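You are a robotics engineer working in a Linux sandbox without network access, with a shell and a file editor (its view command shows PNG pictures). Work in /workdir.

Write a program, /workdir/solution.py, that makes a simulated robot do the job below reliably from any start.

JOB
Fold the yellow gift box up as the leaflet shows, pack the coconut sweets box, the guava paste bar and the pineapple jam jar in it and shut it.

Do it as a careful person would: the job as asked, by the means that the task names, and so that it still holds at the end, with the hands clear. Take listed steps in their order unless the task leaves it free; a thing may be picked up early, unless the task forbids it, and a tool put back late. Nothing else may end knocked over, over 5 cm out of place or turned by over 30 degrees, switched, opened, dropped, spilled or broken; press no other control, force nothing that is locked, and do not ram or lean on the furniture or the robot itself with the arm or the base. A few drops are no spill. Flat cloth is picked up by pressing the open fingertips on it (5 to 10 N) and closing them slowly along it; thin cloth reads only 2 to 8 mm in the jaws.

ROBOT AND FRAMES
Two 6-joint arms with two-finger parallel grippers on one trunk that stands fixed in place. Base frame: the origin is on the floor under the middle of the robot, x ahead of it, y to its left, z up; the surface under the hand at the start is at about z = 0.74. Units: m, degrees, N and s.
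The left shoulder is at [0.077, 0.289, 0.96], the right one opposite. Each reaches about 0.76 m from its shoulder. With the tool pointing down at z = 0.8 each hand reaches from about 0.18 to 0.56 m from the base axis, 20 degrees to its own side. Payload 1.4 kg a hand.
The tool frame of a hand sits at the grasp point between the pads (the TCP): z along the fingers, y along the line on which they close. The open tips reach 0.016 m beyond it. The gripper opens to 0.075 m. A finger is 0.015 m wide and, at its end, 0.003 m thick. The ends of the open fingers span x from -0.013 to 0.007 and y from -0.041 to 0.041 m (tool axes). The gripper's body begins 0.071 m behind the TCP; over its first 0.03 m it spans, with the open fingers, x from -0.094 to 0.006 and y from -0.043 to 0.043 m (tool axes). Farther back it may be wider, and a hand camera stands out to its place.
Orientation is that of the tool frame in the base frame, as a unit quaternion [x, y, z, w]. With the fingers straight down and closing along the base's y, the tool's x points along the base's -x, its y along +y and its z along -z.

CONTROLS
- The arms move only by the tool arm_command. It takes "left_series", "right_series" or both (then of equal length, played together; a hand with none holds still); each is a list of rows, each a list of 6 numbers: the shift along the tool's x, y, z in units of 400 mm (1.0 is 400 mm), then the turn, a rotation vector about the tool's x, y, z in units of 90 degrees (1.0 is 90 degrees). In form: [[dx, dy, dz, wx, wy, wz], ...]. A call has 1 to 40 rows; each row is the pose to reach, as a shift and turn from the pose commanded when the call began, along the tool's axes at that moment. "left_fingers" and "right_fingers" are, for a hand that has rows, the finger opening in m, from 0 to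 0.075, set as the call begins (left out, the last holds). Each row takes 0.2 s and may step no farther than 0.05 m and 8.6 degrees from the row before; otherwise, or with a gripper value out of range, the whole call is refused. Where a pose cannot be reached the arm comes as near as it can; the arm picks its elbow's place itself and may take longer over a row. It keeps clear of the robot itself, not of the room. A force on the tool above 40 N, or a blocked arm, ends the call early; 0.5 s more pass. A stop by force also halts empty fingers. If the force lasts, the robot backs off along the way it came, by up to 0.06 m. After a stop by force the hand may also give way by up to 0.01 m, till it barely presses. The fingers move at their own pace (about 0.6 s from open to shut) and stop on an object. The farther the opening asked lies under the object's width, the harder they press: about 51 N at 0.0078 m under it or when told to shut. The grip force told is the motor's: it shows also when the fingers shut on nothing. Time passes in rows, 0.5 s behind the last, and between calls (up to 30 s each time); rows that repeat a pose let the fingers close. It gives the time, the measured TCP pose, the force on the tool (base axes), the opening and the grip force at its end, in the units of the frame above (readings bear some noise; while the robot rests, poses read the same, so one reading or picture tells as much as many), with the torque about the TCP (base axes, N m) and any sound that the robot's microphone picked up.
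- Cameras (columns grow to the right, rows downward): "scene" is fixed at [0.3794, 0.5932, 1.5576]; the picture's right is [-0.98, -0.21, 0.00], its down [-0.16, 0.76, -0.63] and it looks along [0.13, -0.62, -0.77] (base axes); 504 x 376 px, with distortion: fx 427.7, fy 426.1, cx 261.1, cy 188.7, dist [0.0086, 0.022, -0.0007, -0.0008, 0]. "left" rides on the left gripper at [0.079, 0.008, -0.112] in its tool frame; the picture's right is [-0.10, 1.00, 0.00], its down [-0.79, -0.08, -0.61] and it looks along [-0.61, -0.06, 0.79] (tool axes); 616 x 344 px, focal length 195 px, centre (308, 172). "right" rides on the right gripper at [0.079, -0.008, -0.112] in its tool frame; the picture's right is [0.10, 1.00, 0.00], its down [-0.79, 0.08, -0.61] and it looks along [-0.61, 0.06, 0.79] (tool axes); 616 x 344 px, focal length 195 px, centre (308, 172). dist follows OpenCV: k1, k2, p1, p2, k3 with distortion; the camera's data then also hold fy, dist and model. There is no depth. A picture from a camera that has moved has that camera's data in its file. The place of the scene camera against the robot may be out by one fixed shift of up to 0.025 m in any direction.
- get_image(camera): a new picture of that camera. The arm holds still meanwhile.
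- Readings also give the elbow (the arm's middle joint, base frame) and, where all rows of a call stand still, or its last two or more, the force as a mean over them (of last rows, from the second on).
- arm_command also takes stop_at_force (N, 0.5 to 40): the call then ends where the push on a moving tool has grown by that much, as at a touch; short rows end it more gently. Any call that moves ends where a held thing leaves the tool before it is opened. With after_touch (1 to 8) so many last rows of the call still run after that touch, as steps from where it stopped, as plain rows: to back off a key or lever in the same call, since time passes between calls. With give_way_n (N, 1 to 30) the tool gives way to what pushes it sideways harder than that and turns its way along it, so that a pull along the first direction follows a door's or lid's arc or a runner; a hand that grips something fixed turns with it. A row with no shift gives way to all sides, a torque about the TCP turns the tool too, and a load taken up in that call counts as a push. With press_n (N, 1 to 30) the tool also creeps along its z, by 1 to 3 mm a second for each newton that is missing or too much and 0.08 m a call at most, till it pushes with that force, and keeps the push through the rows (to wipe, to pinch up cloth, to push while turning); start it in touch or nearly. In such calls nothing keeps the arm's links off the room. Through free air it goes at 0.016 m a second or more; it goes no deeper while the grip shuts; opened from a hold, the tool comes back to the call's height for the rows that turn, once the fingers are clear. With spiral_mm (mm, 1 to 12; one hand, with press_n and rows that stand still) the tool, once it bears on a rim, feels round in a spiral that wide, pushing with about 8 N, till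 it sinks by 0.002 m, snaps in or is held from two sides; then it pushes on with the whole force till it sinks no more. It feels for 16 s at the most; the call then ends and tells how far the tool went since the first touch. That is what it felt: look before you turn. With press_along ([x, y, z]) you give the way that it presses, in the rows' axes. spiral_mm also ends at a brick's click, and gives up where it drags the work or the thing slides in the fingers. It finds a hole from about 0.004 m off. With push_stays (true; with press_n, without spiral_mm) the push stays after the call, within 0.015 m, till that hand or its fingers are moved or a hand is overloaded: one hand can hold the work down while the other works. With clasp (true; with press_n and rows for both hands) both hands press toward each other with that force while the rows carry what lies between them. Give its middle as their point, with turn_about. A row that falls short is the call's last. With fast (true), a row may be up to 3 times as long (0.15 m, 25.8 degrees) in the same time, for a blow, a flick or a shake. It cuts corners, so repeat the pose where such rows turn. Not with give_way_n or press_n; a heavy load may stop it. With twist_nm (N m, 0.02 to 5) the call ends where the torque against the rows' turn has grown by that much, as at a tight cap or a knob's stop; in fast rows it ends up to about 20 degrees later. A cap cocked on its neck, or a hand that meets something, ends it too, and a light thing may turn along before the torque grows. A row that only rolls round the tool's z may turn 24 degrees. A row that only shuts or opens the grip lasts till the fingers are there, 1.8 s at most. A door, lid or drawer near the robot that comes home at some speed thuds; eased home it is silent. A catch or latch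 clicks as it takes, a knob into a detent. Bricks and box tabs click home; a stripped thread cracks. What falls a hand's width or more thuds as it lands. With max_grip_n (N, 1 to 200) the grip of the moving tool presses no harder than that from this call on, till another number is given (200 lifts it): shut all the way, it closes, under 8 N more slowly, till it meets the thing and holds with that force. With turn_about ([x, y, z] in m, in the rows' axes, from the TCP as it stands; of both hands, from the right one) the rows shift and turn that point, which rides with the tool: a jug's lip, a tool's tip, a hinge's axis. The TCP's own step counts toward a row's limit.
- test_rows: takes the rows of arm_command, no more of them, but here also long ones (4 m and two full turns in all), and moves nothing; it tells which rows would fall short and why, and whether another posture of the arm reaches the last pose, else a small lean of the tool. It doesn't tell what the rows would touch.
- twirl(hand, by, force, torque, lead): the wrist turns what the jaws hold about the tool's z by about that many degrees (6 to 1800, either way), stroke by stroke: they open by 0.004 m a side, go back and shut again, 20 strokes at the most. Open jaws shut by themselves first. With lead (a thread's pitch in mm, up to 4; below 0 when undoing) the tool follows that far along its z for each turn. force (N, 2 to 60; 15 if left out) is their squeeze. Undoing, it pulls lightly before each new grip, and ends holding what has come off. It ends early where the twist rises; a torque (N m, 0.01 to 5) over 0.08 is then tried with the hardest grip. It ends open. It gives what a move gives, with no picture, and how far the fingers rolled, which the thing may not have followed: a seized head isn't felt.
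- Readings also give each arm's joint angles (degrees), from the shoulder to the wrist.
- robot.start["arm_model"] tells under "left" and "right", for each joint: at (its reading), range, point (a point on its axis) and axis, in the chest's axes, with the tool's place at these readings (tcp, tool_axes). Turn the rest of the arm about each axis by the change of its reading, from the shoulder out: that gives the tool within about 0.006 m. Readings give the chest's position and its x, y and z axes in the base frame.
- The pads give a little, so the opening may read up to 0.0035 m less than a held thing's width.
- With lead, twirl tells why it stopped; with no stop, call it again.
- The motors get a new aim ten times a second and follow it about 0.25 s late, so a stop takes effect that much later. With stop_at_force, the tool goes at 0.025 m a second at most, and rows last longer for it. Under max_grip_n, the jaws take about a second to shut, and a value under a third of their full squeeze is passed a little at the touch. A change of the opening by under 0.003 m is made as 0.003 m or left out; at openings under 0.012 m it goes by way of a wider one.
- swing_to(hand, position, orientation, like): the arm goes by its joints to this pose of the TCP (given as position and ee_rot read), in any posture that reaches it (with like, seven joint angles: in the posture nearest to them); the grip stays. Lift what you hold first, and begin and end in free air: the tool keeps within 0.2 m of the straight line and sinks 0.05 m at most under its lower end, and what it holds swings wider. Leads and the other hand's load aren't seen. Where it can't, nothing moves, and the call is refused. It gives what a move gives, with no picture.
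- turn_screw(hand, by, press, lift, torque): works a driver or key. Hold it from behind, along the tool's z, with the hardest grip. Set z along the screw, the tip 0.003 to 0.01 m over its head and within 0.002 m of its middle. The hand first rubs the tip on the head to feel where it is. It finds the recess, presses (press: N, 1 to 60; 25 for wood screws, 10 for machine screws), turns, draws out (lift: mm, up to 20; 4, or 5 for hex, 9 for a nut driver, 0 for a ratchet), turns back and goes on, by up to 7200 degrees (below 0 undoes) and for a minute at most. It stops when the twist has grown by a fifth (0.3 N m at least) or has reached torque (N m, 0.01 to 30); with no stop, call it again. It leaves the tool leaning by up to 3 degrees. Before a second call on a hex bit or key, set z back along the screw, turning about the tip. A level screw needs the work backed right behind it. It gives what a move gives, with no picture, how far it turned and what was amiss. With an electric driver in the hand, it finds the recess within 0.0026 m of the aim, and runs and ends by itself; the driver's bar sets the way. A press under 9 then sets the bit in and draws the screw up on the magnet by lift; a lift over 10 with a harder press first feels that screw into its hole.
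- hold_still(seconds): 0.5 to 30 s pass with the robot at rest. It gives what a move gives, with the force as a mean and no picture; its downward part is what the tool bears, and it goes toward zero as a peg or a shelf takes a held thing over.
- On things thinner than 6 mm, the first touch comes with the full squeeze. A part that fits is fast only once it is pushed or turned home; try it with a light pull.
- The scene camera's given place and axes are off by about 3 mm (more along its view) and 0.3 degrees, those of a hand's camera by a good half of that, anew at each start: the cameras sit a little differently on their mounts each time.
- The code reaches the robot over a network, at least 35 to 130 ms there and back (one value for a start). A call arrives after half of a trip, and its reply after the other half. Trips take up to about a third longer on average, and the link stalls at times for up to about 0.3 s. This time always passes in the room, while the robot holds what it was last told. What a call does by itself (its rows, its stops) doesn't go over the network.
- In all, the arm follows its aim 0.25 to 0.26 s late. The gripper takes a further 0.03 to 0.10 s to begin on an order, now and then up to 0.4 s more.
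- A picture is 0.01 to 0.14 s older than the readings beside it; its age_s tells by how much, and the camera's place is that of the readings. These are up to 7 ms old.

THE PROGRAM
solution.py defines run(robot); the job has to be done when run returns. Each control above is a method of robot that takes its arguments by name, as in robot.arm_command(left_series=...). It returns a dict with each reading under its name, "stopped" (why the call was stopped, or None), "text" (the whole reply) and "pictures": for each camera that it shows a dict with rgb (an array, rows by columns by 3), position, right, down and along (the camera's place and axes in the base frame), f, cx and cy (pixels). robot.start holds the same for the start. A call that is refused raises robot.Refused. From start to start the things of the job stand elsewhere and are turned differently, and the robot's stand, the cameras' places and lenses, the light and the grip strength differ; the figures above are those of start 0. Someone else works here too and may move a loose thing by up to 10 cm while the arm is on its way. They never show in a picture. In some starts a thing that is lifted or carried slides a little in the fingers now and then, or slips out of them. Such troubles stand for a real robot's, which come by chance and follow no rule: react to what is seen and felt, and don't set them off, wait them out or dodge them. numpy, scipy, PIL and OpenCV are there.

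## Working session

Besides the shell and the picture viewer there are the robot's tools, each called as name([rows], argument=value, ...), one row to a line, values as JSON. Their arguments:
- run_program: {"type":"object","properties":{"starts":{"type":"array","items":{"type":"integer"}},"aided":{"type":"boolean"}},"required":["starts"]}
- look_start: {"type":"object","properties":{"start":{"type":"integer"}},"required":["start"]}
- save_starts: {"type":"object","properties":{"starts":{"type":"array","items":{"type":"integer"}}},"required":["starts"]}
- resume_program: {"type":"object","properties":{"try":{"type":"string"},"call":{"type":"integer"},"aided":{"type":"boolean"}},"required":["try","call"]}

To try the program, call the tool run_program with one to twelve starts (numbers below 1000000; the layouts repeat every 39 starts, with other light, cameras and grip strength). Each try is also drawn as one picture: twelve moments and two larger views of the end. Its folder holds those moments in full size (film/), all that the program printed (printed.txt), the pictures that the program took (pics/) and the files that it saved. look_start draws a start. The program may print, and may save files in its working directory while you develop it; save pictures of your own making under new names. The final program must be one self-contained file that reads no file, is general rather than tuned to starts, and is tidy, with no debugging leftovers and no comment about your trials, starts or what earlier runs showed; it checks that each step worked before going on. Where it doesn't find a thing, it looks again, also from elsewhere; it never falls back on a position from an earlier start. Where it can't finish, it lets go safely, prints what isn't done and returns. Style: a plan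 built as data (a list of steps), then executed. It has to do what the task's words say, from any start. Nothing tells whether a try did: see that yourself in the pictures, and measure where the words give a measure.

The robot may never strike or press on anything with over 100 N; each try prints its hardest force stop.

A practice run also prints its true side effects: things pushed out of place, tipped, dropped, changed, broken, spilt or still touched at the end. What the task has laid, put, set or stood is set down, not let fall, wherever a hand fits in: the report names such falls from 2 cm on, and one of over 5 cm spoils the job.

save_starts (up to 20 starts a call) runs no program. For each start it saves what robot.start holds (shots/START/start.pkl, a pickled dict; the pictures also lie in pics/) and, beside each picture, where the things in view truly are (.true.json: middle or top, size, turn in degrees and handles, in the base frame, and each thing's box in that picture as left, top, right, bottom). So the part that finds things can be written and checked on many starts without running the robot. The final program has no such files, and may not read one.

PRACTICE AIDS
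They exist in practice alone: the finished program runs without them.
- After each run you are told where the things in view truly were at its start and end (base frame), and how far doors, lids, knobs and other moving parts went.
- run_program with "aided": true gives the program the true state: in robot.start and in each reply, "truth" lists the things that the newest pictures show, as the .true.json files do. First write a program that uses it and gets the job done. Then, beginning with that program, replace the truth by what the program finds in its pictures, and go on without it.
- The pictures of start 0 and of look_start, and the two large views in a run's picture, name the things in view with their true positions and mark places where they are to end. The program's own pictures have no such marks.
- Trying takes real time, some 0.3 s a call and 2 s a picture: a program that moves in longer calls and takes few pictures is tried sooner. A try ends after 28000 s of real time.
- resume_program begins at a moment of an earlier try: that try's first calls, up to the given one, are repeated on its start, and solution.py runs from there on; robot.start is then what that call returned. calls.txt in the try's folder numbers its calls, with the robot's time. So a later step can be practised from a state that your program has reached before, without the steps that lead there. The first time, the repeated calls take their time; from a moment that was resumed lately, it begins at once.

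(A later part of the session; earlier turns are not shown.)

```bash
cd /workdir; cat new/d_arm.py new/e_job.py
```

```text
# ------------------------------------------------------------------ the arms

JOINTS = [0, 1, 3, 4, 5, 6]
FRICTION = np.radians([0.31, 1.2, 0.85, 0.70, 0.74, 0.68])
STIFFNESS = np.array([80.0, 80.0, 80.0, 11.0, 10.0, 10.0])
PLAY = np.radians([0.18, 0.0, 0.0, 0.0, 0.06, 0.08])
ERROR_SPREAD = np.r_[np.radians([0.7, 1, 1, 2, 2, 2, 0.7, 0.5]), [0.002] * 3, [0.003] * 3, [0.004] * 3]
TIP = np.array([0.0, 0.0, 0.016])
NO_PUSH = (0, 0, 0)
CUBE = np.array([(x, y, z) for x in (-1, 1) for y in (-1, 1) for z in (-1, 1)])
FINGER = np.array([(x, y, z) for z, back, thick in ((17, -7, 4), (-52, -80, 24)) for x in (back, 8) for y in (-2, thick)])


class Arm:
    """One arm's kinematics, with the errors of its joints, its camera's mount and its shoulder's place."""

    def __init__(self, start, hand):
        model = start["arm_model"][hand]
        chest = pose(start["chest position"], np.array(start["chest axes"]).T)
        self.hand = hand
        self.q0 = np.radians(model["at"])[JOINTS]
        self.limits = np.radians(model["range"])[JOINTS]
        self.points = apply(chest, np.array(model["point"])[JOINTS])
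        self.axes = unit(np.array(model["axis"])[JOINTS] @ chest[:3, :3].T)
        self.home = chest @ pose(model["tcp"], Rotation.from_matrix(np.array(model["tool_axes"]).T).as_matrix())
        self.errors, self.heading, self.push = np.zeros(len(ERROR_SPREAD)), np.zeros(6), np.zeros(3)
        self.read(start)
        self.command, self.goal = self.chain(self.q)[0], self.pose()
        self.mount = inv(self.command) @ camera_pose(start["pictures"][hand])

    def chain(self, q):
        """The tool's pose, and each joint's place and axis."""
        R, t = np.eye(3), np.zeros(3)
        points, axes = np.empty((6, 3)), np.empty((6, 3))
        for i in range(6):
            points[i], axes[i] = R @ self.points[i] + t, R @ self.axes[i]
            R = R @ spin(self.axes[i] * (q[i] - self.q0[i]))
            t = points[i] - R @ self.points[i]
        return pose(t, R) @ self.home, points, axes

    def solve(self, goal, q):
        """Joint angles for a pose, and how many degrees they keep from their limits (negative: out of reach)."""
        q = np.array(q, float)
        for _ in range(40):
            T, points, axes = self.chain(q)
            miss = np.r_[goal[:3, 3] - T[:3, 3], rotvec(goal[:3, :3] @ T[:3, :3].T)]
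            if np.abs(miss).max() < 3e-5:
                q = (q - self.limits.mean(1) + np.pi) % (2 * np.pi) - np.pi + self.limits.mean(1)
                return q, self.leeway(q)
            J = np.vstack([np.cross(axes, T[:3, 3] - points).T, axes.T])
            dq = np.linalg.solve(J.T @ J + 1e-5 * np.eye(6), J.T @ miss)
            q += dq * min(1.0, 0.3 / np.abs(dq).max())
        return q, -180

    def leeway(self, q):
        return np.degrees(min(*(q - self.limits[:, 0]), *(self.limits[:, 1] - q), q[2] - np.radians(12)))

    def read(self, reply):
        T = pose(reply[self.hand + "_position"], Rotation.from_quat(reply[self.hand + "_ee_rot"]).as_matrix())
        self.q = self.solve(T, np.radians(reply[self.hand + "_joint angles"])[JOINTS])[0]
        self.width = 1000 * reply[self.hand + "_gripper_width"]

    def bias(self, q, heading):
        """How far the links stand from the motors' readings: offsets, play and the wrist's sag."""
        T, points, axes = self.chain(q)
        load = np.sum(np.cross(apply(T, (-0.04, 0, -0.1)) - points[3:5], (0, 0, -9.0)) * axes[3:5], axis=1)
        return self.errors[:6] - PLAY * heading + np.r_[0, 0, 0, (self.errors[6:8] + (0.008, 0)) * load, 0]

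    def links(self):
        return self.q + self.bias(self.q, self.heading)

    def pose(self, links=None):
        """The tool's true pose."""
        return pose(self.errors[14:]) @ self.chain(self.links() if links is None else links)[0]

    def reach(self, goal, links):
        """The links' angles for a true pose, and their leeway."""
        return self.solve(pose(-self.errors[14:]) @ goal, links)

    def camera(self, q, heading):
        return self.pose(q + self.bias(q, heading)) @ self.mount @ twist(self.errors[8:14])

    def hulls(self):
        """Sets of points whose convex hulls cover the arm."""
        T = self.pose()
        joints = [*self.chain(self.links())[1][1:], apply(T, (-0.044, 0, -0.11))]
        links = [np.r_[a + 0.04 * CUBE, b + 0.04 * CUBE] for a, b in zip(joints, joints[1:])]
        hand = [(FINGER + (0, self.width / 2, 0)) * (1, s, 1) for s in (1, -1)] + [CUBE * (53, 44, 16) - (46, 0, 70)]
        return links + [apply(T, part / 1000) for part in hand]

    def commands(self, goals, pushes):
        """Commanded poses that make the tool follow true poses, and push, despite the joints' friction and give."""
        q, heading, links, commands = self.q.copy(), self.heading.copy(), self.links(), []
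        for goal, push in zip(goals, pushes):
            links, leeway = self.reach(goal, links)
            wanted = links - self.bias(links - self.errors[:6], heading)
            moving = np.abs(wanted - q) > np.radians(0.1)
            heading, q = np.where(moving, np.sign(wanted - q), heading), np.where(moving, wanted, q)
            _, points, axes = self.chain(q)
            target = q + FRICTION * heading + np.sum(np.cross(apply(goal, TIP) - points, push) * axes, axis=1) / STIFFNESS
            if leeway < -90 or self.leeway(target) < -4:
                raise Trouble(f"the {self.hand} arm can't reach {np.round(goal[:3, 3], 3)} {np.degrees(target).round()}")
            commands.append(self.chain(np.clip(target, self.limits[:, 0] + 0.01, self.limits[:, 1] - 0.01))[0])
        return commands, heading

    def route(self, goal):
        """Poses that lead to a goal with all joints turning evenly."""
        links = self.reach(self.goal, self.links())[0]
        end = max((self.reach(goal, q) for q in (links, self.q0)), key=lambda found: found[1])[0]
        return [self.pose(links + s * (end - links)) for s in np.linspace(0, 1, 7)[1:-1]] + [goal]


def in_step(paths, step, turn):
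    """Cut the hands' paths, which have equally many poses, into steps of limited length (mm) and turn."""
    cut = {hand: [] for hand in paths}
    for i in range(1, min(map(len, paths.values()))):
        count = int(np.max([np.divide(gap(*path[i - 1:i + 1]), (step, turn)) for path in paths.values()])) + 1
        for hand, path in paths.items():
            cut[hand] += [between(path[i - 1], path[i], (k + 1) / count) for k in range(count)]
    return cut


class Rig:
    """Both arms, the cameras and the link to the robot."""

    def __init__(self, robot):
        self.robot, self.reply, self.clicks = robot, robot.start, 0
        self.arm = {hand: Arm(robot.start, hand) for hand in HANDS}
        self.scene = camera_pose(robot.start["pictures"]["scene"])

    def call(self, control, **arguments):
        try:
            self.reply = getattr(self.robot, control)(**arguments)
        except self.robot.Refused as refusal:
            raise Trouble(f"the robot refused: {refusal}") from None
        self.clicks += self.reply["text"].count("click")
        for arm in self.arm.values():
            arm.read(self.reply)

    def wait(self, seconds):
        self.call("hold_still", seconds=seconds)

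    def view(self, camera, doubt=(1.5, 0.25)):
        picture = self.robot.get_image(camera=camera)["pictures"][camera]
        arm = self.arm.get(camera)
        T = arm.camera(arm.q, arm.heading) if arm else self.scene
        hulls = [hull for other in self.arm.values() for hull in other.hulls()[5 * (other is arm):]]
        return View(picture, T, doubt, hulls)

    def move(self, paths, openings=None, pushes=None, step=25, turn=5, hold=1, load=0, **options):
        """Take the hands through true poses together, setting their openings (mm) and pushes (N) on the way.

        Load is the least opening at which a carried thing counts as still held."""
        count = max(map(len, paths.values()))
        goals = in_step({h: [self.arm[h].goal] + p + p[-1:] * (count - len(p)) for h, p in paths.items()}, step, turn)
        pushes = {hand: np.array((pushes or {}).get(hand, self.arm[hand].push), float) for hand in paths}
        options.update({hand + "_fingers": float(np.clip(mm, 0, 75)) / 1000 for hand, mm in (openings or {}).items()})
        for _ in range(4):
            if self.follow(goals, pushes, hold, options):
                return
            stopped = self.reply["stopped"] or "out of reach"
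            self.resync(paths)
            if "left the tool" not in stopped or any(self.arm[hand].width < load - 1 for hand in paths):
                break
            misses = [[gap(self.arm[hand].goal, T) for T in path] for hand, path in goals.items()]
            goals = {hand: path[np.argmin(np.sum(misses, (0, 2))):] for hand, path in goals.items()}
        raise Trouble(f"the move was stopped: {stopped}")

    def follow(self, goals, pushes, hold, options):
        plans = {h: self.arm[h].commands(p, np.linspace(self.arm[h].push, pushes[h], len(p) + 1)[1:]) for h, p in goals.items()}
        rows = in_step({hand: [self.arm[hand].command] + plan[0] + plan[0][-1:] * hold for hand, plan in plans.items()}, 48, 8.3)
        for hand in goals:
            arm = self.arm[hand]
            arm.goal, arm.heading, arm.push = goals[hand][-1], plans[hand][1], pushes[hand]
        while all(rows.values()):
            steps = {hand: [inv(self.arm[hand].command) @ T for T in part[:40]] for hand, part in rows.items()}
            count = min(next((i for i, D in enumerate(part) if norm(rotvec(D)) > 2.7), len(part)) for part in steps.values())
            series = {hand + "_series": [np.r_[D[:3, 3] / 0.4, rotvec(D) / (np.pi / 2)].tolist() for D in part[:count]]
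                      for hand, part in steps.items()}
            self.call("arm_command", **series, **options)
            if self.reply["stopped"] or "out of reach" in self.reply["text"]:
                return False
            for hand, part in rows.items():
                self.arm[hand].command, rows[hand] = part[count - 1], part[count:]
        return True

    def resync(self, moved):
        """Rows count from the commanded poses, which a stop leaves uncertain: set them to where the hands are."""
        for hand, arm in self.arm.items():
            arm.command, arm.push, now = arm.chain(arm.q)[0], np.zeros(3), self.reply
            if hand in moved:
                try:
                    self.call("swing_to", hand=hand, position=now[hand + "_position"], orientation=now[hand + "_ee_rot"],
                              like=now[hand + "_joint angles"])
                except Trouble:
                    pass
                arm.goal = arm.pose()


# ------------------------------------------------------------------ moving, looking and holding

CAMERAS = ("left", "right", "scene")
PARK = {"left": poke((300, 345, 935), 10, -20, 160), "right": poke((330, -230, 930), 15, 20, 200)}

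# A pinch on a panel: where the jaws sit on it; their opening; the way in, from far to near, as (farther out, tilt, off, up);
# the least angle at which the panel is taken; the angle at which it is then held; and how hard the hand bears down.
Grip = namedtuple("Grip", "hand panel r along slant camera off opening way_in least angle press", defaults=(0, None, 0))
OVER_WALL = ((38, 0, 0, 28), (36, 0, 3, 0))
OVER_TUCK = ((78, 25, -30, 0), (70, 18, 6, 0), (33, 8, 4, 0))
FRONT = {h: Grip(h, "front", 25, -58 * s, -30 * s, -s, 0, 38, OVER_WALL, 70, 88, 3) for h, s in SIGN.items()}
TURNING = Grip("left", "front", 24, 25, 0, 1, 0, 38, OVER_WALL, 64)
SIDE = Grip("left", "left outer", 33, 12, 45, 1, -3.5, 30, OVER_WALL, press=7)
LID = {h: Grip(h, "lid", 100, 48 * s, 20 * s, s, 0, 66, OVER_TUCK, press=8) for h, s in SIGN.items()}


class Job:
    """What is known of the box, and the means that all steps share."""

    def __init__(self, robot):
        self.rig = Rig(robot)
        self.box, self.edge = place(450, 100, 0), None
        self.angle = dict.fromkeys(PANELS, 0.0)
        self.loose = set()
        self.grip, self.slack, self.rest = None, np.eye(4), 0.0

    def crease(self, name):
        return self.box @ crease_frame(name, self.angle)

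    def move(self, hand, path, opening=None, push=None, **options):
        path = path if isinstance(path, list) else [path]
        self.rig.move({hand: path}, None if opening is None else {hand: opening}, None if push is None else {hand: push}, **options)

    def stay(self, hand, **options):
        self.move(hand, self.rig.arm[hand].goal, **options)

    def travel(self, hand, goal, opening=None):
        self.move(hand, self.rig.arm[hand].route(goal), opening, NO_PUSH, step=40, turn=8, hold=3)

    def park(self, hand):
        if gap(self.rig.arm[hand].goal, PARK[hand])[0] > 1:
            self.travel(hand, PARK[hand])

    def look(self, *changed):
        """Find the box and its loose creases in new pictures. Changed creases may stand at any angle."""
        self.loose.update(changed)
        views = [self.rig.view(camera) for camera in CAMERAS]
        loose = {name: 12 if name in changed else 5 for name in sorted(self.loose - {self.grip and self.grip.panel})}
        fits = []
        for far in (0, 130):
            box, angle = search_box(views, self.box, self.angle, far, 45) if far else self.box, dict(self.angle)
            if changed:
                box = fit_box(views, box, angle, loose)[0]
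            for name in changed:
                angle[name] = scan_crease(views, box, angle, name, np.arange(0, 126, 5.0))
            fits.append(fit_box(views, box, angle, loose))
            box, angle, agree, in_sight = max(fits, key=lambda fit: fit[2])
            if agree > max(60, 0.8 * in_sight):
                break
        if agree < max(60, 0.42 * in_sight):
            raise Trouble("the box can't be made out")
        self.box, self.angle = box, angle
        if self.grip:
            self.slack = inv(self.gripping(self.grip)) @ self.rig.arm[self.grip.hand].goal

    def approach(self, hand, hover, opening):
        """Go to a pose that depends on the box and look from there, until the box is where it was expected."""
        for _ in range(3):
            goal = hover()
            self.travel(hand, goal, opening)
            self.look()
            if gap(goal, hover())[0] < 20:
                return
        raise Trouble("the box doesn't stay in its place")

    def gripping(self, grip, box=None, angle=None, out=0, tilt=0, off=0, up=0):
        angle = self.angle[grip.panel] if angle is None else angle
        crease = (self.box if box is None else box) @ crease_frame(grip.panel, self.angle)
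        return shift(z=up) @ crease @ jaws(angle, grip.r + out, grip.along, grip.slant, grip.camera, grip.off + off, angle + tilt)

    def holding(self, box=None, angle=None):
        """Pose of the holding hand, for the box at a place and the held panel at an angle."""
        return self.gripping(self.grip, box, angle) @ self.slack

    def shut_on_card(self, hand, force=40):
        self.stay(hand, opening=0, hold=4, max_grip_n=force)
        if self.rig.arm[hand].width > 10:
            self.rig.wait(1.5)
        self.check_card(hand)

    def check_card(self, hand):
        if not 1 < self.rig.arm[hand].width < 14:
            raise Trouble(f"the {hand} hand has no card between its fingers")

    def pinch(self, grip):
        def taken():
            return self.angle[grip.panel] + np.clip(grip.least - self.angle[grip.panel], 0, 0.65 * grip.opening - 10)

        self.approach(grip.hand, lambda: self.gripping(grip, None, taken(), *grip.way_in[0]), grip.opening)
        self.rest, self.angle[grip.panel] = self.angle[grip.panel], taken()
        self.move(grip.hand, [self.gripping(grip, None, None, *offsets) for offsets in grip.way_in[1:]])
        self.move(grip.hand, self.gripping(grip), step=12)
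        self.grip, self.slack = grip, np.eye(4)
        self.shut_on_card(grip.hand)

    def bend(self, angle, press=1):
        """Turn the held panel about its crease."""
        angles = np.linspace(self.angle[self.grip.panel], angle, 5)[1:]
        self.move(self.grip.hand, [self.holding(angle=a) for a in angles], push=(0, 0, -press))
        self.angle[self.grip.panel] = angle

    def carry(self, goal):
        """Slide the held box to a place."""
        for _ in range(3):
            if np.all(np.less(gap(self.box, goal), (12, 5))):
                return
            self.park(OTHER[self.grip.hand])
            self.move(self.grip.hand, [self.holding(between(self.box, goal, s)) for s in (0.25, 0.5, 0.75, 1)], push=NO_PUSH)
            self.check_card(self.grip.hand)
            self.box = goal
            self.look()
        raise Trouble("the box doesn't follow the hand")

    def release(self):
        """Let the held panel spring back, open the hand and take it off."""
        grip = self.grip
        if grip:
            sprung = grip.panel in self.loose
            self.bend(min(self.angle[grip.panel], self.rest + 12 if sprung else 180), 0)
            self.stay(grip.hand, opening=grip.opening, hold=2)
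            self.grip = None
            self.move(grip.hand, [self.gripping(grip, None, None, *offsets) for offsets in grip.way_in[::-1]], step=15)
            if sprung:
                self.angle[grip.panel] = self.rest

    def clear(self):
        """Park both hands, the holding one last."""
        if self.grip:
            self.park(OTHER[self.grip.hand])
            self.release()
        for hand in HANDS:
            self.park(hand)

    def hold(self, grip, goal):
        """Hold the box by a grip at a place."""
        if self.grip is not grip:
            self.clear()
            self.pinch(grip)
        if grip.angle and grip.panel in self.loose:
            self.bend(grip.angle)
        self.carry(goal)
        self.stay(grip.hand, push=(0, 0, -grip.press))

    def withdraw(self):
        """Let go of whatever is held, back both hands off the work and park them."""
        for hand in sorted(HANDS, key=lambda h: bool(self.grip and self.grip.hand == h)):
            arm = self.rig.arm[hand]
            with suppress(Trouble):
                if self.grip and self.grip.hand == hand:
                    self.release()
                elif gap(arm.goal, PARK[hand])[0] > 1:
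                    self.stay(hand, opening=max(arm.width + 12, 25) if arm.width > 1 else 0, push=NO_PUSH, hold=3)
                    self.move(hand, shift(z=35) @ arm.goal @ shift(z=-45), step=15)
            with suppress(Trouble):
                self.park(hand)
        self.grip = None


# ------------------------------------------------------------------ measuring the arms

SURVEY = {"left": ((330, 230, 920, 30, -40, 70), (350, 150, 880, 60, 40, 120), (550, 60, 870, 25, 30, -110),
                   (430, 140, 920, 60, -20, -100), (460, 110, 910, 50, -100, 180), (330, 260, 890, 65, -80, -80)),
          "right": ((380, -20, 890, 65, -30, -170), (360, -70, 900, 60, -40, -50), (480, 100, 920, 25, 50, -30),
                    (400, 70, 870, 70, 30, 160), (410, -130, 890, 60, 80, -70), (440, 80, 930, 50, 110, 150))}
Sight = namedtuple("Sight", "arm q heading view")


def locate_camera(view, blank):
    """The pose of a picture's camera against the flat blank, or None."""
    expected = view.given
    for start in (expected, blank @ inv(search_box([view], blank, {}, 90, 15)) @ expected):
        view.given = start
        _, _, agree, in_sight = fit_box([view], blank, {}, reaches=(30, 24, 16, 16, 10, 6, 4, 3, 3), doubt=(0.01, 0.01))
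        if agree > max(60, 0.85 * in_sight):
            return inv(blank) @ view.T
    return None


def fit_arms(job, sights, seen, blank):
    """Set the arms' errors and the blank's place from the cameras' poses against it. Gives the misfit."""
    def misses(x):
        job.rig.arm["left"].errors, job.rig.arm["right"].errors = x[3:].reshape(2, -1) * ERROR_SPREAD
        job.box = place(*(planar(blank) + x[:3] * (12, 12, 0.5)))
        offsets = [arm.mount @ inv(arm.camera(q, heading)) @ job.box @ camera @ inv(arm.mount)
                   for (arm, q, heading, _), camera in zip(sights, seen) if camera is not None]
        return np.r_[np.ravel([np.r_[D[:3, 3] / 0.001, rotvec(D) / 0.003] for D in offsets]), x]

    return np.std(misses(least_squares(misses, np.zeros(3 + 2 * len(ERROR_SPREAD)), x_scale="jac", ftol=1e-4).x))


def find_blank(views, near):
    """The blank's place in the clearest view that shows it, and that view."""
    for view in sorted(views, key=lambda view: -np.sum(view.card)):
        blank, _, agree, in_sight = fit_box([view], search_box([view], near, {}, 180, 60), {})
        if agree > max(60, 0.85 * in_sight):
            return blank, view
    raise Trouble("the blank is nowhere to be seen")


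def find_table_edge(views):
    """How far ahead (mm) the table begins: the straight step in colour on which most views agree."""
    xs, steps = np.arange(260, 350), []
    points = np.stack(np.meshgrid(xs / 1000, np.arange(-0.4, 0.5, 0.004), [TABLE]), -1)[:, :, 0]
    for view in views:
        shades, seen = view.shades_at(points)
        shades = shades[np.all(seen & sample(view.bare, view.project(points)[0], 0), 1), :, :3]
        if len(shades) >= 10:
            steps.append(norm(np.median(shades[:, 4:] - shades[:, :-4], 0), axis=1))
    if not steps:
        raise Trouble("the table's edge is hidden")
    return xs[np.argmax(np.sum(np.sqrt(steps), 0)) + 2]


def measure_arms(job):
    """Look at the flat blank from many sides, to learn the errors of the joints and the cameras' places."""
    rig, sights, overviews = job.rig, [], []
    for arm in rig.arm.values():
        arm.errors = np.zeros(len(ERROR_SPREAD))
    rig.move({hand: rig.arm[hand].route(PARK[hand]) for hand in HANDS}, step=40, turn=8, hold=3)
    for hand, arm in rig.arm.items():
        for station in SURVEY[hand]:
            job.travel(hand, poke(station[:3], *station[3:]), 75)
            sights.append(Sight(arm, arm.q, arm.heading, rig.view(hand, (20, 4))))
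            overviews.append(rig.view("scene", (15, 0.3)))
        job.park(hand)
    blank, overview = find_blank(overviews, job.box)
    job.box, seen = blank, [None] * len(sights)
    for _ in range(3):
        for i, (arm, q, heading, view) in enumerate(sights):
            view.given = arm.camera(q, heading)
            seen[i] = locate_camera(view, job.box) if seen[i] is None else seen[i]
        misfit = fit_arms(job, sights, seen, blank)
    for arm in rig.arm.values():
        arm.goal = arm.pose()
    scene = locate_camera(overview, job.box)
    if misfit > 2.5 or sum(camera is None for camera in seen) > 2 or scene is None:
        raise Trouble("the views of the blank disagree")
    rig.scene = job.box @ scene
    for arm, q, heading, view in sights:
        view.T = arm.camera(q, heading)
    job.edge = find_table_edge([overview] + [sight.view for sight in sights])
```

```bash
cd /workdir; cat new/f_fold.py new/g_pack.py
```

```text
# ------------------------------------------------------------------ folding the tray

LOCKED = {"front ear": 90, "back ear": 90, "outer": 90, "top": 83, "inner": 97}


def edge_grip(job):
    """The grip that suits the blank's turn for lifting its front wall at the table's edge."""
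    yaw = planar(job.box)[2]
    if yaw > 1:
        return Grip("left", "front", 22, 45, np.interp(yaw, (0, 39), (-22, -3)), -1, 0, 56, OVER_WALL, 63)
    return Grip("right", "front", 22, 45, np.interp(yaw, (-25, 0), (20, 30)), 1, 0, 56, OVER_WALL, 63)


def drag_to_edge(job):
    """Draw the blank under two fingertips until its front wall stands out over the table's edge."""
    def at(height):
        spot = 1000 * apply(job.box, (0.045, 0, 0))
        heading = np.degrees(np.arctan2(spot[1] - 300, spot[0] - 60))
        return poke(spot + (0, 0, height), 24, heading, heading + 180)

    def miss():
        x, y, yaw = planar(job.box)
        turned = max(yaw, -18)
        return np.array([job.edge - 17 + np.dot(cs((yaw + turned) / 2), (97.5, -45)) - x, np.clip(y, 105, 150) - y, turned - yaw])

    gain = 1.2
    for _ in range(7):
        if np.all(np.abs(miss()) < (9, 25, 14)):
            return
        job.approach("left", lambda: at(60), 74)
        before, stroke = planar(job.box), miss() * min(gain, 130 / norm(miss()))
        path = [place(*(before + stroke * s)) @ inv(job.box) @ at(3) for s in (0.5, 1)]
        job.move("left", at(18), hold=2)
        job.move("left", at(3), step=6)
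        job.stay("left", push=np.r_[unit(stroke[:2]), -6])
        job.move("left", path, push=np.r_[2.5 * unit(stroke[:2]), -6], step=15)
        job.move("left", [path[-1], shift(z=57) @ path[-1]], push=NO_PUSH, hold=3)
        job.box = place(*(before + 0.7 * stroke))
        job.look()
        gain = np.clip(norm(stroke[:2]) / (norm((planar(job.box) - before)[:2]) + 1), 1, 1.45)
    raise Trouble("the blank doesn't follow the fingers")


def start_front(job):
    """Squeeze the front wall from its free edge against the base, and roll the hand so that the wall rises."""
    drag_to_edge(job)
    grip = edge_grip(job)
    hand, arm = grip.hand, job.rig.arm[grip.hand]

    def at(r, height, roll, opening):
        tilt = 66 + min(job.angle["front"], 10) + roll
        return job.crease("front") @ jaws(0, r, grip.along, grip.slant, grip.camera, -height, tilt, -grip.camera * opening / 2)

    job.park(OTHER[hand])
    job.approach(hand, lambda: at(-7, 65, 8, 75), 75)
    job.move(hand, at(-7, 18, 0, 75), hold=3)
    job.move(hand, at(-7, 2, 0, 75), step=6)
    job.stay(hand, push=(0, 0, -13), hold=2)
    job.stay(hand, opening=0, hold=8, max_grip_n=8)
    job.loose.add("front")
    for r, roll in ((-7, 15), (-6, 30), (-4, 48), (-3, 66)):
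        if 25 < arm.width < 66:
            job.move(hand, at(r, 2, roll, arm.width), turn=3, hold=0)
    job.rig.wait(4)
    job.stay(hand, opening=75, hold=3)
    job.move(hand, at(-3, 30, 50, 75), push=NO_PUSH, hold=0)
    job.move(hand, job.gripping(grip, None, grip.least, *grip.way_in[0]), hold=3)
    job.look("front")


def raise_front(job):
    """Pinch the front wall and bend it well past upright."""
    job.pinch(edge_grip(job))
    job.bend(100, 2)
    job.rig.wait(8)
    job.rest = 52
    job.bend(72)
    job.look()
    job.carry(place(420, 170, -15))
    job.release()
    job.look("front")


def raise_back(job):
    """Pin the base with one hand, and push the back wall over with the other, so far that it springs back to upright."""
    def finger(at, lean=55):
        return job.crease("back") @ poke(at, lean, 180, -90)

    def pin(height):
        return job.box @ poke((-20, 0, height), 40, 0, -90)

    def push_over(angle, lean, force, slope):
        job.move("right", finger(polar(63, angle, 0, 3), lean), push=job.crease("back")[:3, :3] @ way(slope) * force, step=8, hold=0)

    job.approach("right", lambda: finger((230, 0, 70)), 0)
    start = job.angle["back"]
    if start < 8:
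        job.move("left", shift(z=42) @ job.holding(angle=job.rest - 22))
        job.move("right", finger((220, 0, 14)), hold=2)
        job.move("right", finger((190, 0, 6)), step=12)
        job.move("left", job.holding(angle=job.rest - 4), step=10)
        job.angle["front"] = job.rest - 4
    job.release()
    job.move("left", pin(85), opening=0)
    job.move("left", pin(25), hold=2)
    job.move("left", pin(3), step=8)
    job.stay("left", push=(0, 0, -12))
    if start < 52:
        lifting = {15: finger(polar(200, 15) + (-16, 0, -19)), 30: finger(polar(200, 30) + (-16, 0, -19)),
                   45: finger(polar(175, 45)), **{a: finger(polar(171, a), 62) for a in (60, 75, 90, 105, 118)}}
        job.move("right", [finger((225, 0, 20))] * (start >= 8) + [T for a, T in lifting.items() if a > start - 8], step=20)
        job.rig.wait(5)
        job.move("right", [finger(polar(173, a), 62) for a in (100, 85, 70, 50)], step=20, hold=0)
        job.angle["back"] = 58
    job.move("right", finger(polar(150, 35), 66), step=20, hold=3)
    job.look("back")
    job.move("right", finger(polar(63, 54, 0, 10), 66), step=20)
    for angle, force, slope in ((75, 2, 165), (95, 2.4, 185), (115, 2.8, 205), (132, 3.2, 222), (140, 4.5, 244)):
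        push_over(angle, np.clip(180 - angle, 50, 66), force, slope)
    job.move("left", [pin(3), pin(3) @ shift(z=-65), job.box @ poke((-120, 0, 72), 33, 0, -90), job.box @ poke((-175, 0, 75), 18, 0, -90)],
             push=NO_PUSH, step=15)
    for angle, force, slope in ((146, 8, 250), (151, 13.5, 252)):
        push_over(angle, 48, force, slope)
    job.rig.wait(20)
    push_over(140, 50, 3, 244)
    job.move("right", [finger(polar(63, a, 0, 8), 60) for a in (125, 105, 75)], push=NO_PUSH)
    job.move("right", [finger((75, 0, 80), 60), finger((130, 0, 130), 45)])
    job.angle.update({"back": 88, "left back ear": -12, "right back ear": -12})
    job.loose.add("lid")
    job.look("back")


def fold_flap(job, name):
    """Sweep an ear or a wing round with the fingertips, so far that it springs back to square."""
    side, kind = name.split(" ", 1)
    s = SIGN[side]
    u, r, force, first, last = {"front ear": (-78.5, 36, 0, (44, 95, 100), (42, 105, 100)),
                                "back ear": (78.5, 36, 0, (53, 78, 135), (52, 55, 105)),
                                "wing": (169.5, 30, 3.4, (60, 85, 100), (62, 55, 70))}[kind]

    def at(angle, r=r, off=4, up=0):
        point = 1000 * apply(crease_frame(name, job.angle), polar(r, angle, -s * u, off) / 1000) + (0, 0, up)
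        lean, heading, camera = (np.interp(angle, (30, 130), pair) for pair in zip(first, last))
        return job.box @ poke(point, lean, -s * heading, s * camera)

    start = min(job.angle[name], 0)
    job.approach(side, lambda: at(start, 88, 15, 30 if force else 70), 0)
    job.move(side, at(start, 75, 28, 10), hold=0)
    job.move(side, [at(start, r + 4, 28), at(start, r + 2, 10)], step=12)
    for angles in np.array_split(np.linspace(start + 10, 158, 12), 3):
        push = job.crease(name)[:3, :3] @ way(angles[-1] + 90) * force * (0.45 + angles[-1] / 280)
        job.move(side, [at(a) for a in angles], step=12, push=push, hold=0)
    job.rig.wait(5)
    job.move(side, [at(a) for a in (138, 118, 98, 78)] + [at(78, off=25), at(78, off=55, up=30 if force else 50)], step=15, push=NO_PUSH)
    job.angle[name] = 88
    job.look(name)
    job.loose.discard(name)


def at_side(job, side, point, lean, opening=0):
    """Hand pose at a side wall: the inner fingertip at a point (outward of the crease, and up), leaning outward."""
    s = SIGN[side]
    R = rot("x", -s * lean) @ rot("y", -24)
    return job.box @ aim((-15, s * (98.2 + point[0]), point[1]), R @ (0, 0, -1), R @ (-1, 0, 0), -s * opening / 2)


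def on_inner_wall(outer, rolled, r, off=1.5):
    """Point on the inner half of a side wall, as the outer half rises and the inner one rolls over."""
    turns = np.array([cs(outer), cs(outer + rolled / 2), cs(outer + rolled), cs(outer + rolled - 90)])
    return (0, CARD / 2) + np.array([51.1, 6.9, r, off]) @ turns


def raise_side(job, side):
    """Tilt the box so that the fingertips get under a side wall, and push that wall upright."""
    s, holder = SIGN[side], OTHER[side]
    far_edge = job.box @ shift(y=-200 * s)
    tilted = shift(z=6) @ far_edge @ pose(R=rot("x", 7 * s)) @ inv(far_edge) @ job.box
    job.approach(side, lambda: at_side(job, side, (135, 70), 45), 0)
    job.move(holder, job.holding(tilted, job.rest - 10 if "front" in job.loose else None), push=NO_PUSH)
    job.move(side, at_side(job, side, (125, 12), 45), hold=2)
    job.move(side, at_side(job, side, (92, 6), 45), step=12)
    job.move(holder, job.holding(), step=10, push=(0, 0, -3))
    points = [108 * np.array(cs(a)) - (15, 18) for a in (20, 35)] + [on_inner_wall(a, 12, 26, 3.5) for a in (45, 60, 75, 90)]
    job.move(side, [at_side(job, side, point, 45) for point in points], step=15)
    job.move(side, [at_side(job, side, on_inner_wall(a, 5, 26, off), 45) for a, off in ((70, 4), (50, 6), (40, 25))], step=20)
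    job.angle[side + " outer"], job.rig.clicks = 45, 0
    job.look(side + " outer")


def square_back(job, side):
    """Nudge the back wall upright by the lid's wing, so that its ear lies low enough for the side wall to roll over."""
    s = SIGN[side]

    def at(u, v=108):
        return job.box @ poke((u, s * v, 110), 50, -s * 80, s * 130)

    behind = 80 + 110 / np.tan(np.radians(job.angle["back"]))
    job.move(side, [at(30, 205), at(behind, 175), at(behind)], opening=0)
    job.move(side, at(42), step=12)
    job.move(side, [at(85), at(90, 190), at(20, 215)], step=15)
    job.angle["back"] = 88


def toward_box(job, side, across, down):
    return job.box[:3, :3] @ (0, -SIGN[side] * across, -down)


def shut_like_book(job, side, across, *stages):
    """Close the hand with one fingertip on the inner half of a side wall and the other low on its outer half."""
    for rolled, r, low, down in stages:
        tip = on_inner_wall(90, rolled, r)
        span = np.array([2.5, low]) - tip
        lean = min(45, np.degrees(np.arctan2(-span[1], span[0])))
        job.move(side, at_side(job, side, tip, lean, norm(span)), norm(span), toward_box(job, side, across, down), step=8, max_grip_n=25)


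def roll_straight(job, side):
    """Push a straight side wall upright and roll its inner half over the ears, spreading the fingers meanwhile."""
    outer = min(job.angle[side + " outer"], 48)
    job.approach(side, lambda: at_side(job, side, on_inner_wall(outer, 0, 45, 30), 45), 0)
    job.move(side, [at_side(job, side, on_inner_wall(a, 8, 25, off), 45) for a, off in ((outer, 10), (max(outer, 60), 3.5))], step=15)
    for outer, rolled, opening, force in ((75, 10, 12, 1.5), (90, 15, 24, 2), (90, 40, 36, 2.5), (90, 65, 46, 3)):
        job.move(side, at_side(job, side, on_inner_wall(outer, rolled, 24, 2), 45, opening), opening,
                 toward_box(job, side, *force * np.array(cs(outer + rolled - 90))), step=12, hold=0)
    job.angle.update({side + " outer": 90, side + " top": 55, side + " inner": 60})
    shut_like_book(job, side, 0, (90, 24, 22, 4), (110, 25, 20, 5), (125, 27, 18, 5), (140, 29, 16, 6), (155, 32, 14, 6))


def roll_curled(job, side):
    """Straddle a side wall that is curled already, push it upright with the outer fingertip and roll it over the ears."""
    def at(outer, opening=62, off=2):
        return at_side(job, side, np.array([33, off, opening]) @ [cs(outer), cs(outer - 90), cs(135)], 45, opening)

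    job.approach(side, lambda: shift(z=55) @ at(45, off=30), 62)
    job.look(side + " outer")
    job.move(side, [at(45, off=30), at(45, off=8)], step=12)
    for outer, opening in ((55, 62), (68, 56), (80, 50), (90, 44)):
        job.move(side, at(outer, opening), opening, toward_box(job, side, 3, 0), step=8, hold=0)
    shut_like_book(job, side, 2, (105, 26, 33, 1), (125, 27, 30, 3), (140, 29, 24, 5), (155, 32, 16, 6))


def sink_tabs(job, side):
    """Squeeze the rolled wall flat, then slide the fingers down it in a light grip, so that the tabs find their slots."""
    def at(height):
        return at_side(job, side, (-3.5, height), 0)

    def slide(*forces):
        for force in forces:
            if not job.rig.clicks:
                job.move(side, at(4), push=(0, 0, -13), hold=2, max_grip_n=force)
        job.move(side, at(7), push=NO_PUSH, hold=2)

    for _ in range(3):
        job.move(side, at(5), push=(0, 0, -6), step=6)
        job.stay(side, opening=0, hold=2, max_grip_n=15)
        job.move(side, at(11), push=NO_PUSH, hold=4, max_grip_n=60)
        slide(12, 7)
        if job.rig.clicks:
            break
        job.move(side, at(14), 18, hold=2)
        job.stay(side, opening=0, hold=5, max_grip_n=10)
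        if job.rig.arm[side].width < 11.5:
            slide(10)
            break
    job.stay(side, opening=28, hold=2)
    job.move(side, [at(40), at_side(job, side, (-3.5, 72), 22)], step=15)


def lock_side(job, side):
    """Roll a side wall over and, if need be, press on its top until the tabs click into their slots."""
    parts = {f"{side} {part}": angle for part, angle in LOCKED.items()}
    if not job.rig.clicks:
        if "back" in job.loose:
            square_back(job, side)
        (roll_curled if job.angle[side + " inner"] > 30 else roll_straight)(job, side)
        sink_tabs(job, side)
    job.angle.update(parts)
    for force in (7, 11, None):
        job.travel(side, at_side(job, side, (-10, 85), 45), 0)
        job.look(side + " outer")
        if job.angle[side + " outer"] < 72:
            job.angle.update({side + " top": 55, side + " inner": 60})
            job.rig.clicks = 0
            raise Trouble("the wall sprang back")
        if job.rig.clicks:
            break
        if force is None:
            raise Trouble("the tabs did not click")
        job.move(side, at_side(job, side, (-15, 58), 45))
        job.move(side, at_side(job, side, (-15, 45), 45), push=toward_box(job, side, -1.5, force), step=4, hold=4)
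    job.angle.update(parts, front=89, back=89)
    job.loose -= {"front", "back", *parts}


# ------------------------------------------------------------------ packing

SURE, LIKELY = 0.55, 0.33


def over_box(job):
    return job.box @ poke((-45, 0, 130), 22, 0, 180)


def slot_of(job, good):
    return job.box @ shift(3, good.slot, CARD)


def is_packed(job, good, thing):
    """Whether a thing stands in the box with room left for the others and for the lid's flaps."""
    foot = 1000 * apply(inv(job.box) @ thing, foot_of(good)[0])
    return np.all(np.abs(foot[:, :2] - (3, 0)) < (48, 83)) and abs(foot[:, 1].mean() - good.slot) < 12


def find(job, good):
    """Look for a thing from above: on the board, around it and in the box. Gives its pose and the view."""
    found = []
    for vantage, near, far in ((poke((500, -205, 885), 15, 10, -90), pose((0.51, -0.21, 0.75)), 170),
                               (poke((470, -90, 895), 15, 30, -90), pose((0.48, -0.06, 0.745)), 140),
                               (over_box(job), job.box @ shift(z=CARD), 90),
                               (poke((480, -290, 895), 22, -20, -90), pose((0.51, -0.24, 0.745)), 190)):
        job.travel("right", vantage, good.size[1] + 22)
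        view = job.rig.view("right")
        found.append((*search_good(view, good, near, far), view))
        if found[-1][1] > SURE:
            break
    thing, score, view = max(found, key=lambda sight: sight[1])
    if score < LIKELY:
        raise Trouble(f"the {good.name} is nowhere to be seen")
    return thing, view


def on_good(thing, tilt=0):
    """Hand pose on a thing: leaning along it with the camera behind, so that it fits under the open lid."""
    return thing @ shift(z=11) @ pose(R=rot("x", tilt)) @ poke((8, 0, 0), 40, 0, 180)


def choose_grasp(job, good, thing):
    """The turn against a thing and the sideways tilt with which the hand best reaches it."""
    arm = job.rig.arm["right"]
    heading = planar(job.box)[2] if apply(inv(job.box), thing[:3, 3])[1] > -0.15 else 60
    turn = heading - planar(thing)[2]
    turn = turn if good is JAR else 180 * np.round(turn / 180)
    options = [(turn + flip + skew, tilt) for flip in (0, 180) for skew in (0, -6, 6) for tilt in range(-16, 17, 4)]
    options.sort(key=lambda o: abs(o[1]) + 1.3 * abs((o[0] - turn + 90) % 180 - 90) + abs(o[0] - turn) / 20)
    for turn, tilt in options:
        if all(arm.reach(shift(z=z) @ on_good(thing @ pose(R=rot("z", turn)), tilt), arm.q0)[1] > 7 for z in (0, 60)):
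            return pose(R=rot("z", turn)), tilt
    raise Trouble(f"the {good.name} is out of reach")


def pick_up(job, good, thing, above):
    """Take a thing by its sides, after a second look from close by. Tells where it stood."""
    turn, tilt = choose_grasp(job, good, thing)
    job.travel("right", shift(-15, 0, 95) @ on_good(thing @ turn, tilt))
    job.move("right", shift(z=60) @ on_good(thing @ turn, tilt), hold=3)
    close = job.rig.view("right")
    (thing, score), (other, rival) = fit_good([above, close], good, thing), search_good(close, good, thing, 40)
    if score < LIKELY or gap(thing, other)[0] > 12 and rival > score + 0.1:
        raise Trouble(f"the {good.name} is no longer in its place")
    job.move("right", shift(z=abs(tilt) / 5) @ on_good(thing @ turn, tilt), step=12, hold=2)
    job.stay("right", opening=0, hold=8, max_grip_n=22)
    job.move("right", shift(z=8) @ job.rig.arm["right"].goal, push=(0, 0, 0.8), step=2, hold=3, load=good.size[1] - 5)
    return thing


def pack(job, good):
    """Carry a thing low to the box, lift it over the right wall and set it down in its place."""
    def carry(*spots, **options):
        job.move("right", [on_good(T) for T in spots], load=good.size[1] - 5, **options)
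        check_held()

    def check_held():
        if abs(job.rig.arm["right"].width - good.size[1]) > 5:
            raise Trouble(f"the {good.name} is not held in the fingers")

    thing = pick_up(job, good, *find(job, good))
    check_held()
    u, v, _ = 1000 * apply(inv(job.box), thing[:3, 3])
    job.move("right", shift(z=37 if v < -100 else 4) @ job.rig.arm["right"].goal, step=15, load=good.size[1] - 5)
    if v < -100:
        carry(job.box @ shift(-20, -165, 52), hold=3)
        job.look()
        carry(job.box @ shift(-15, -140, 76), job.box @ shift(-12, -52, 76), job.box @ shift(-5, -52, 45), step=18)
        carry(job.box @ shift(0, -52, 18), step=12, hold=0)
    carry(shift(z=12) @ slot_of(job, good), step=18)
    carry(slot_of(job, good), push=(0, 0, -1), step=6, hold=2)
    job.stay("right", opening=good.size[1] + 8, push=NO_PUSH, hold=2)
    job.move("right", [slot_of(job, good) @ poke(at, 40, 0, 180) for at in ((3, 0, 40), (-20, 0, 90))] + [over_box(job)], step=15, hold=3)
    job.look()
    thing, score = search_good(job.rig.view("right"), good, slot_of(job, good), 30)
    if score < LIKELY or not is_packed(job, good, thing):
        raise Trouble(f"the {good.name} is not in its place in the box")
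```

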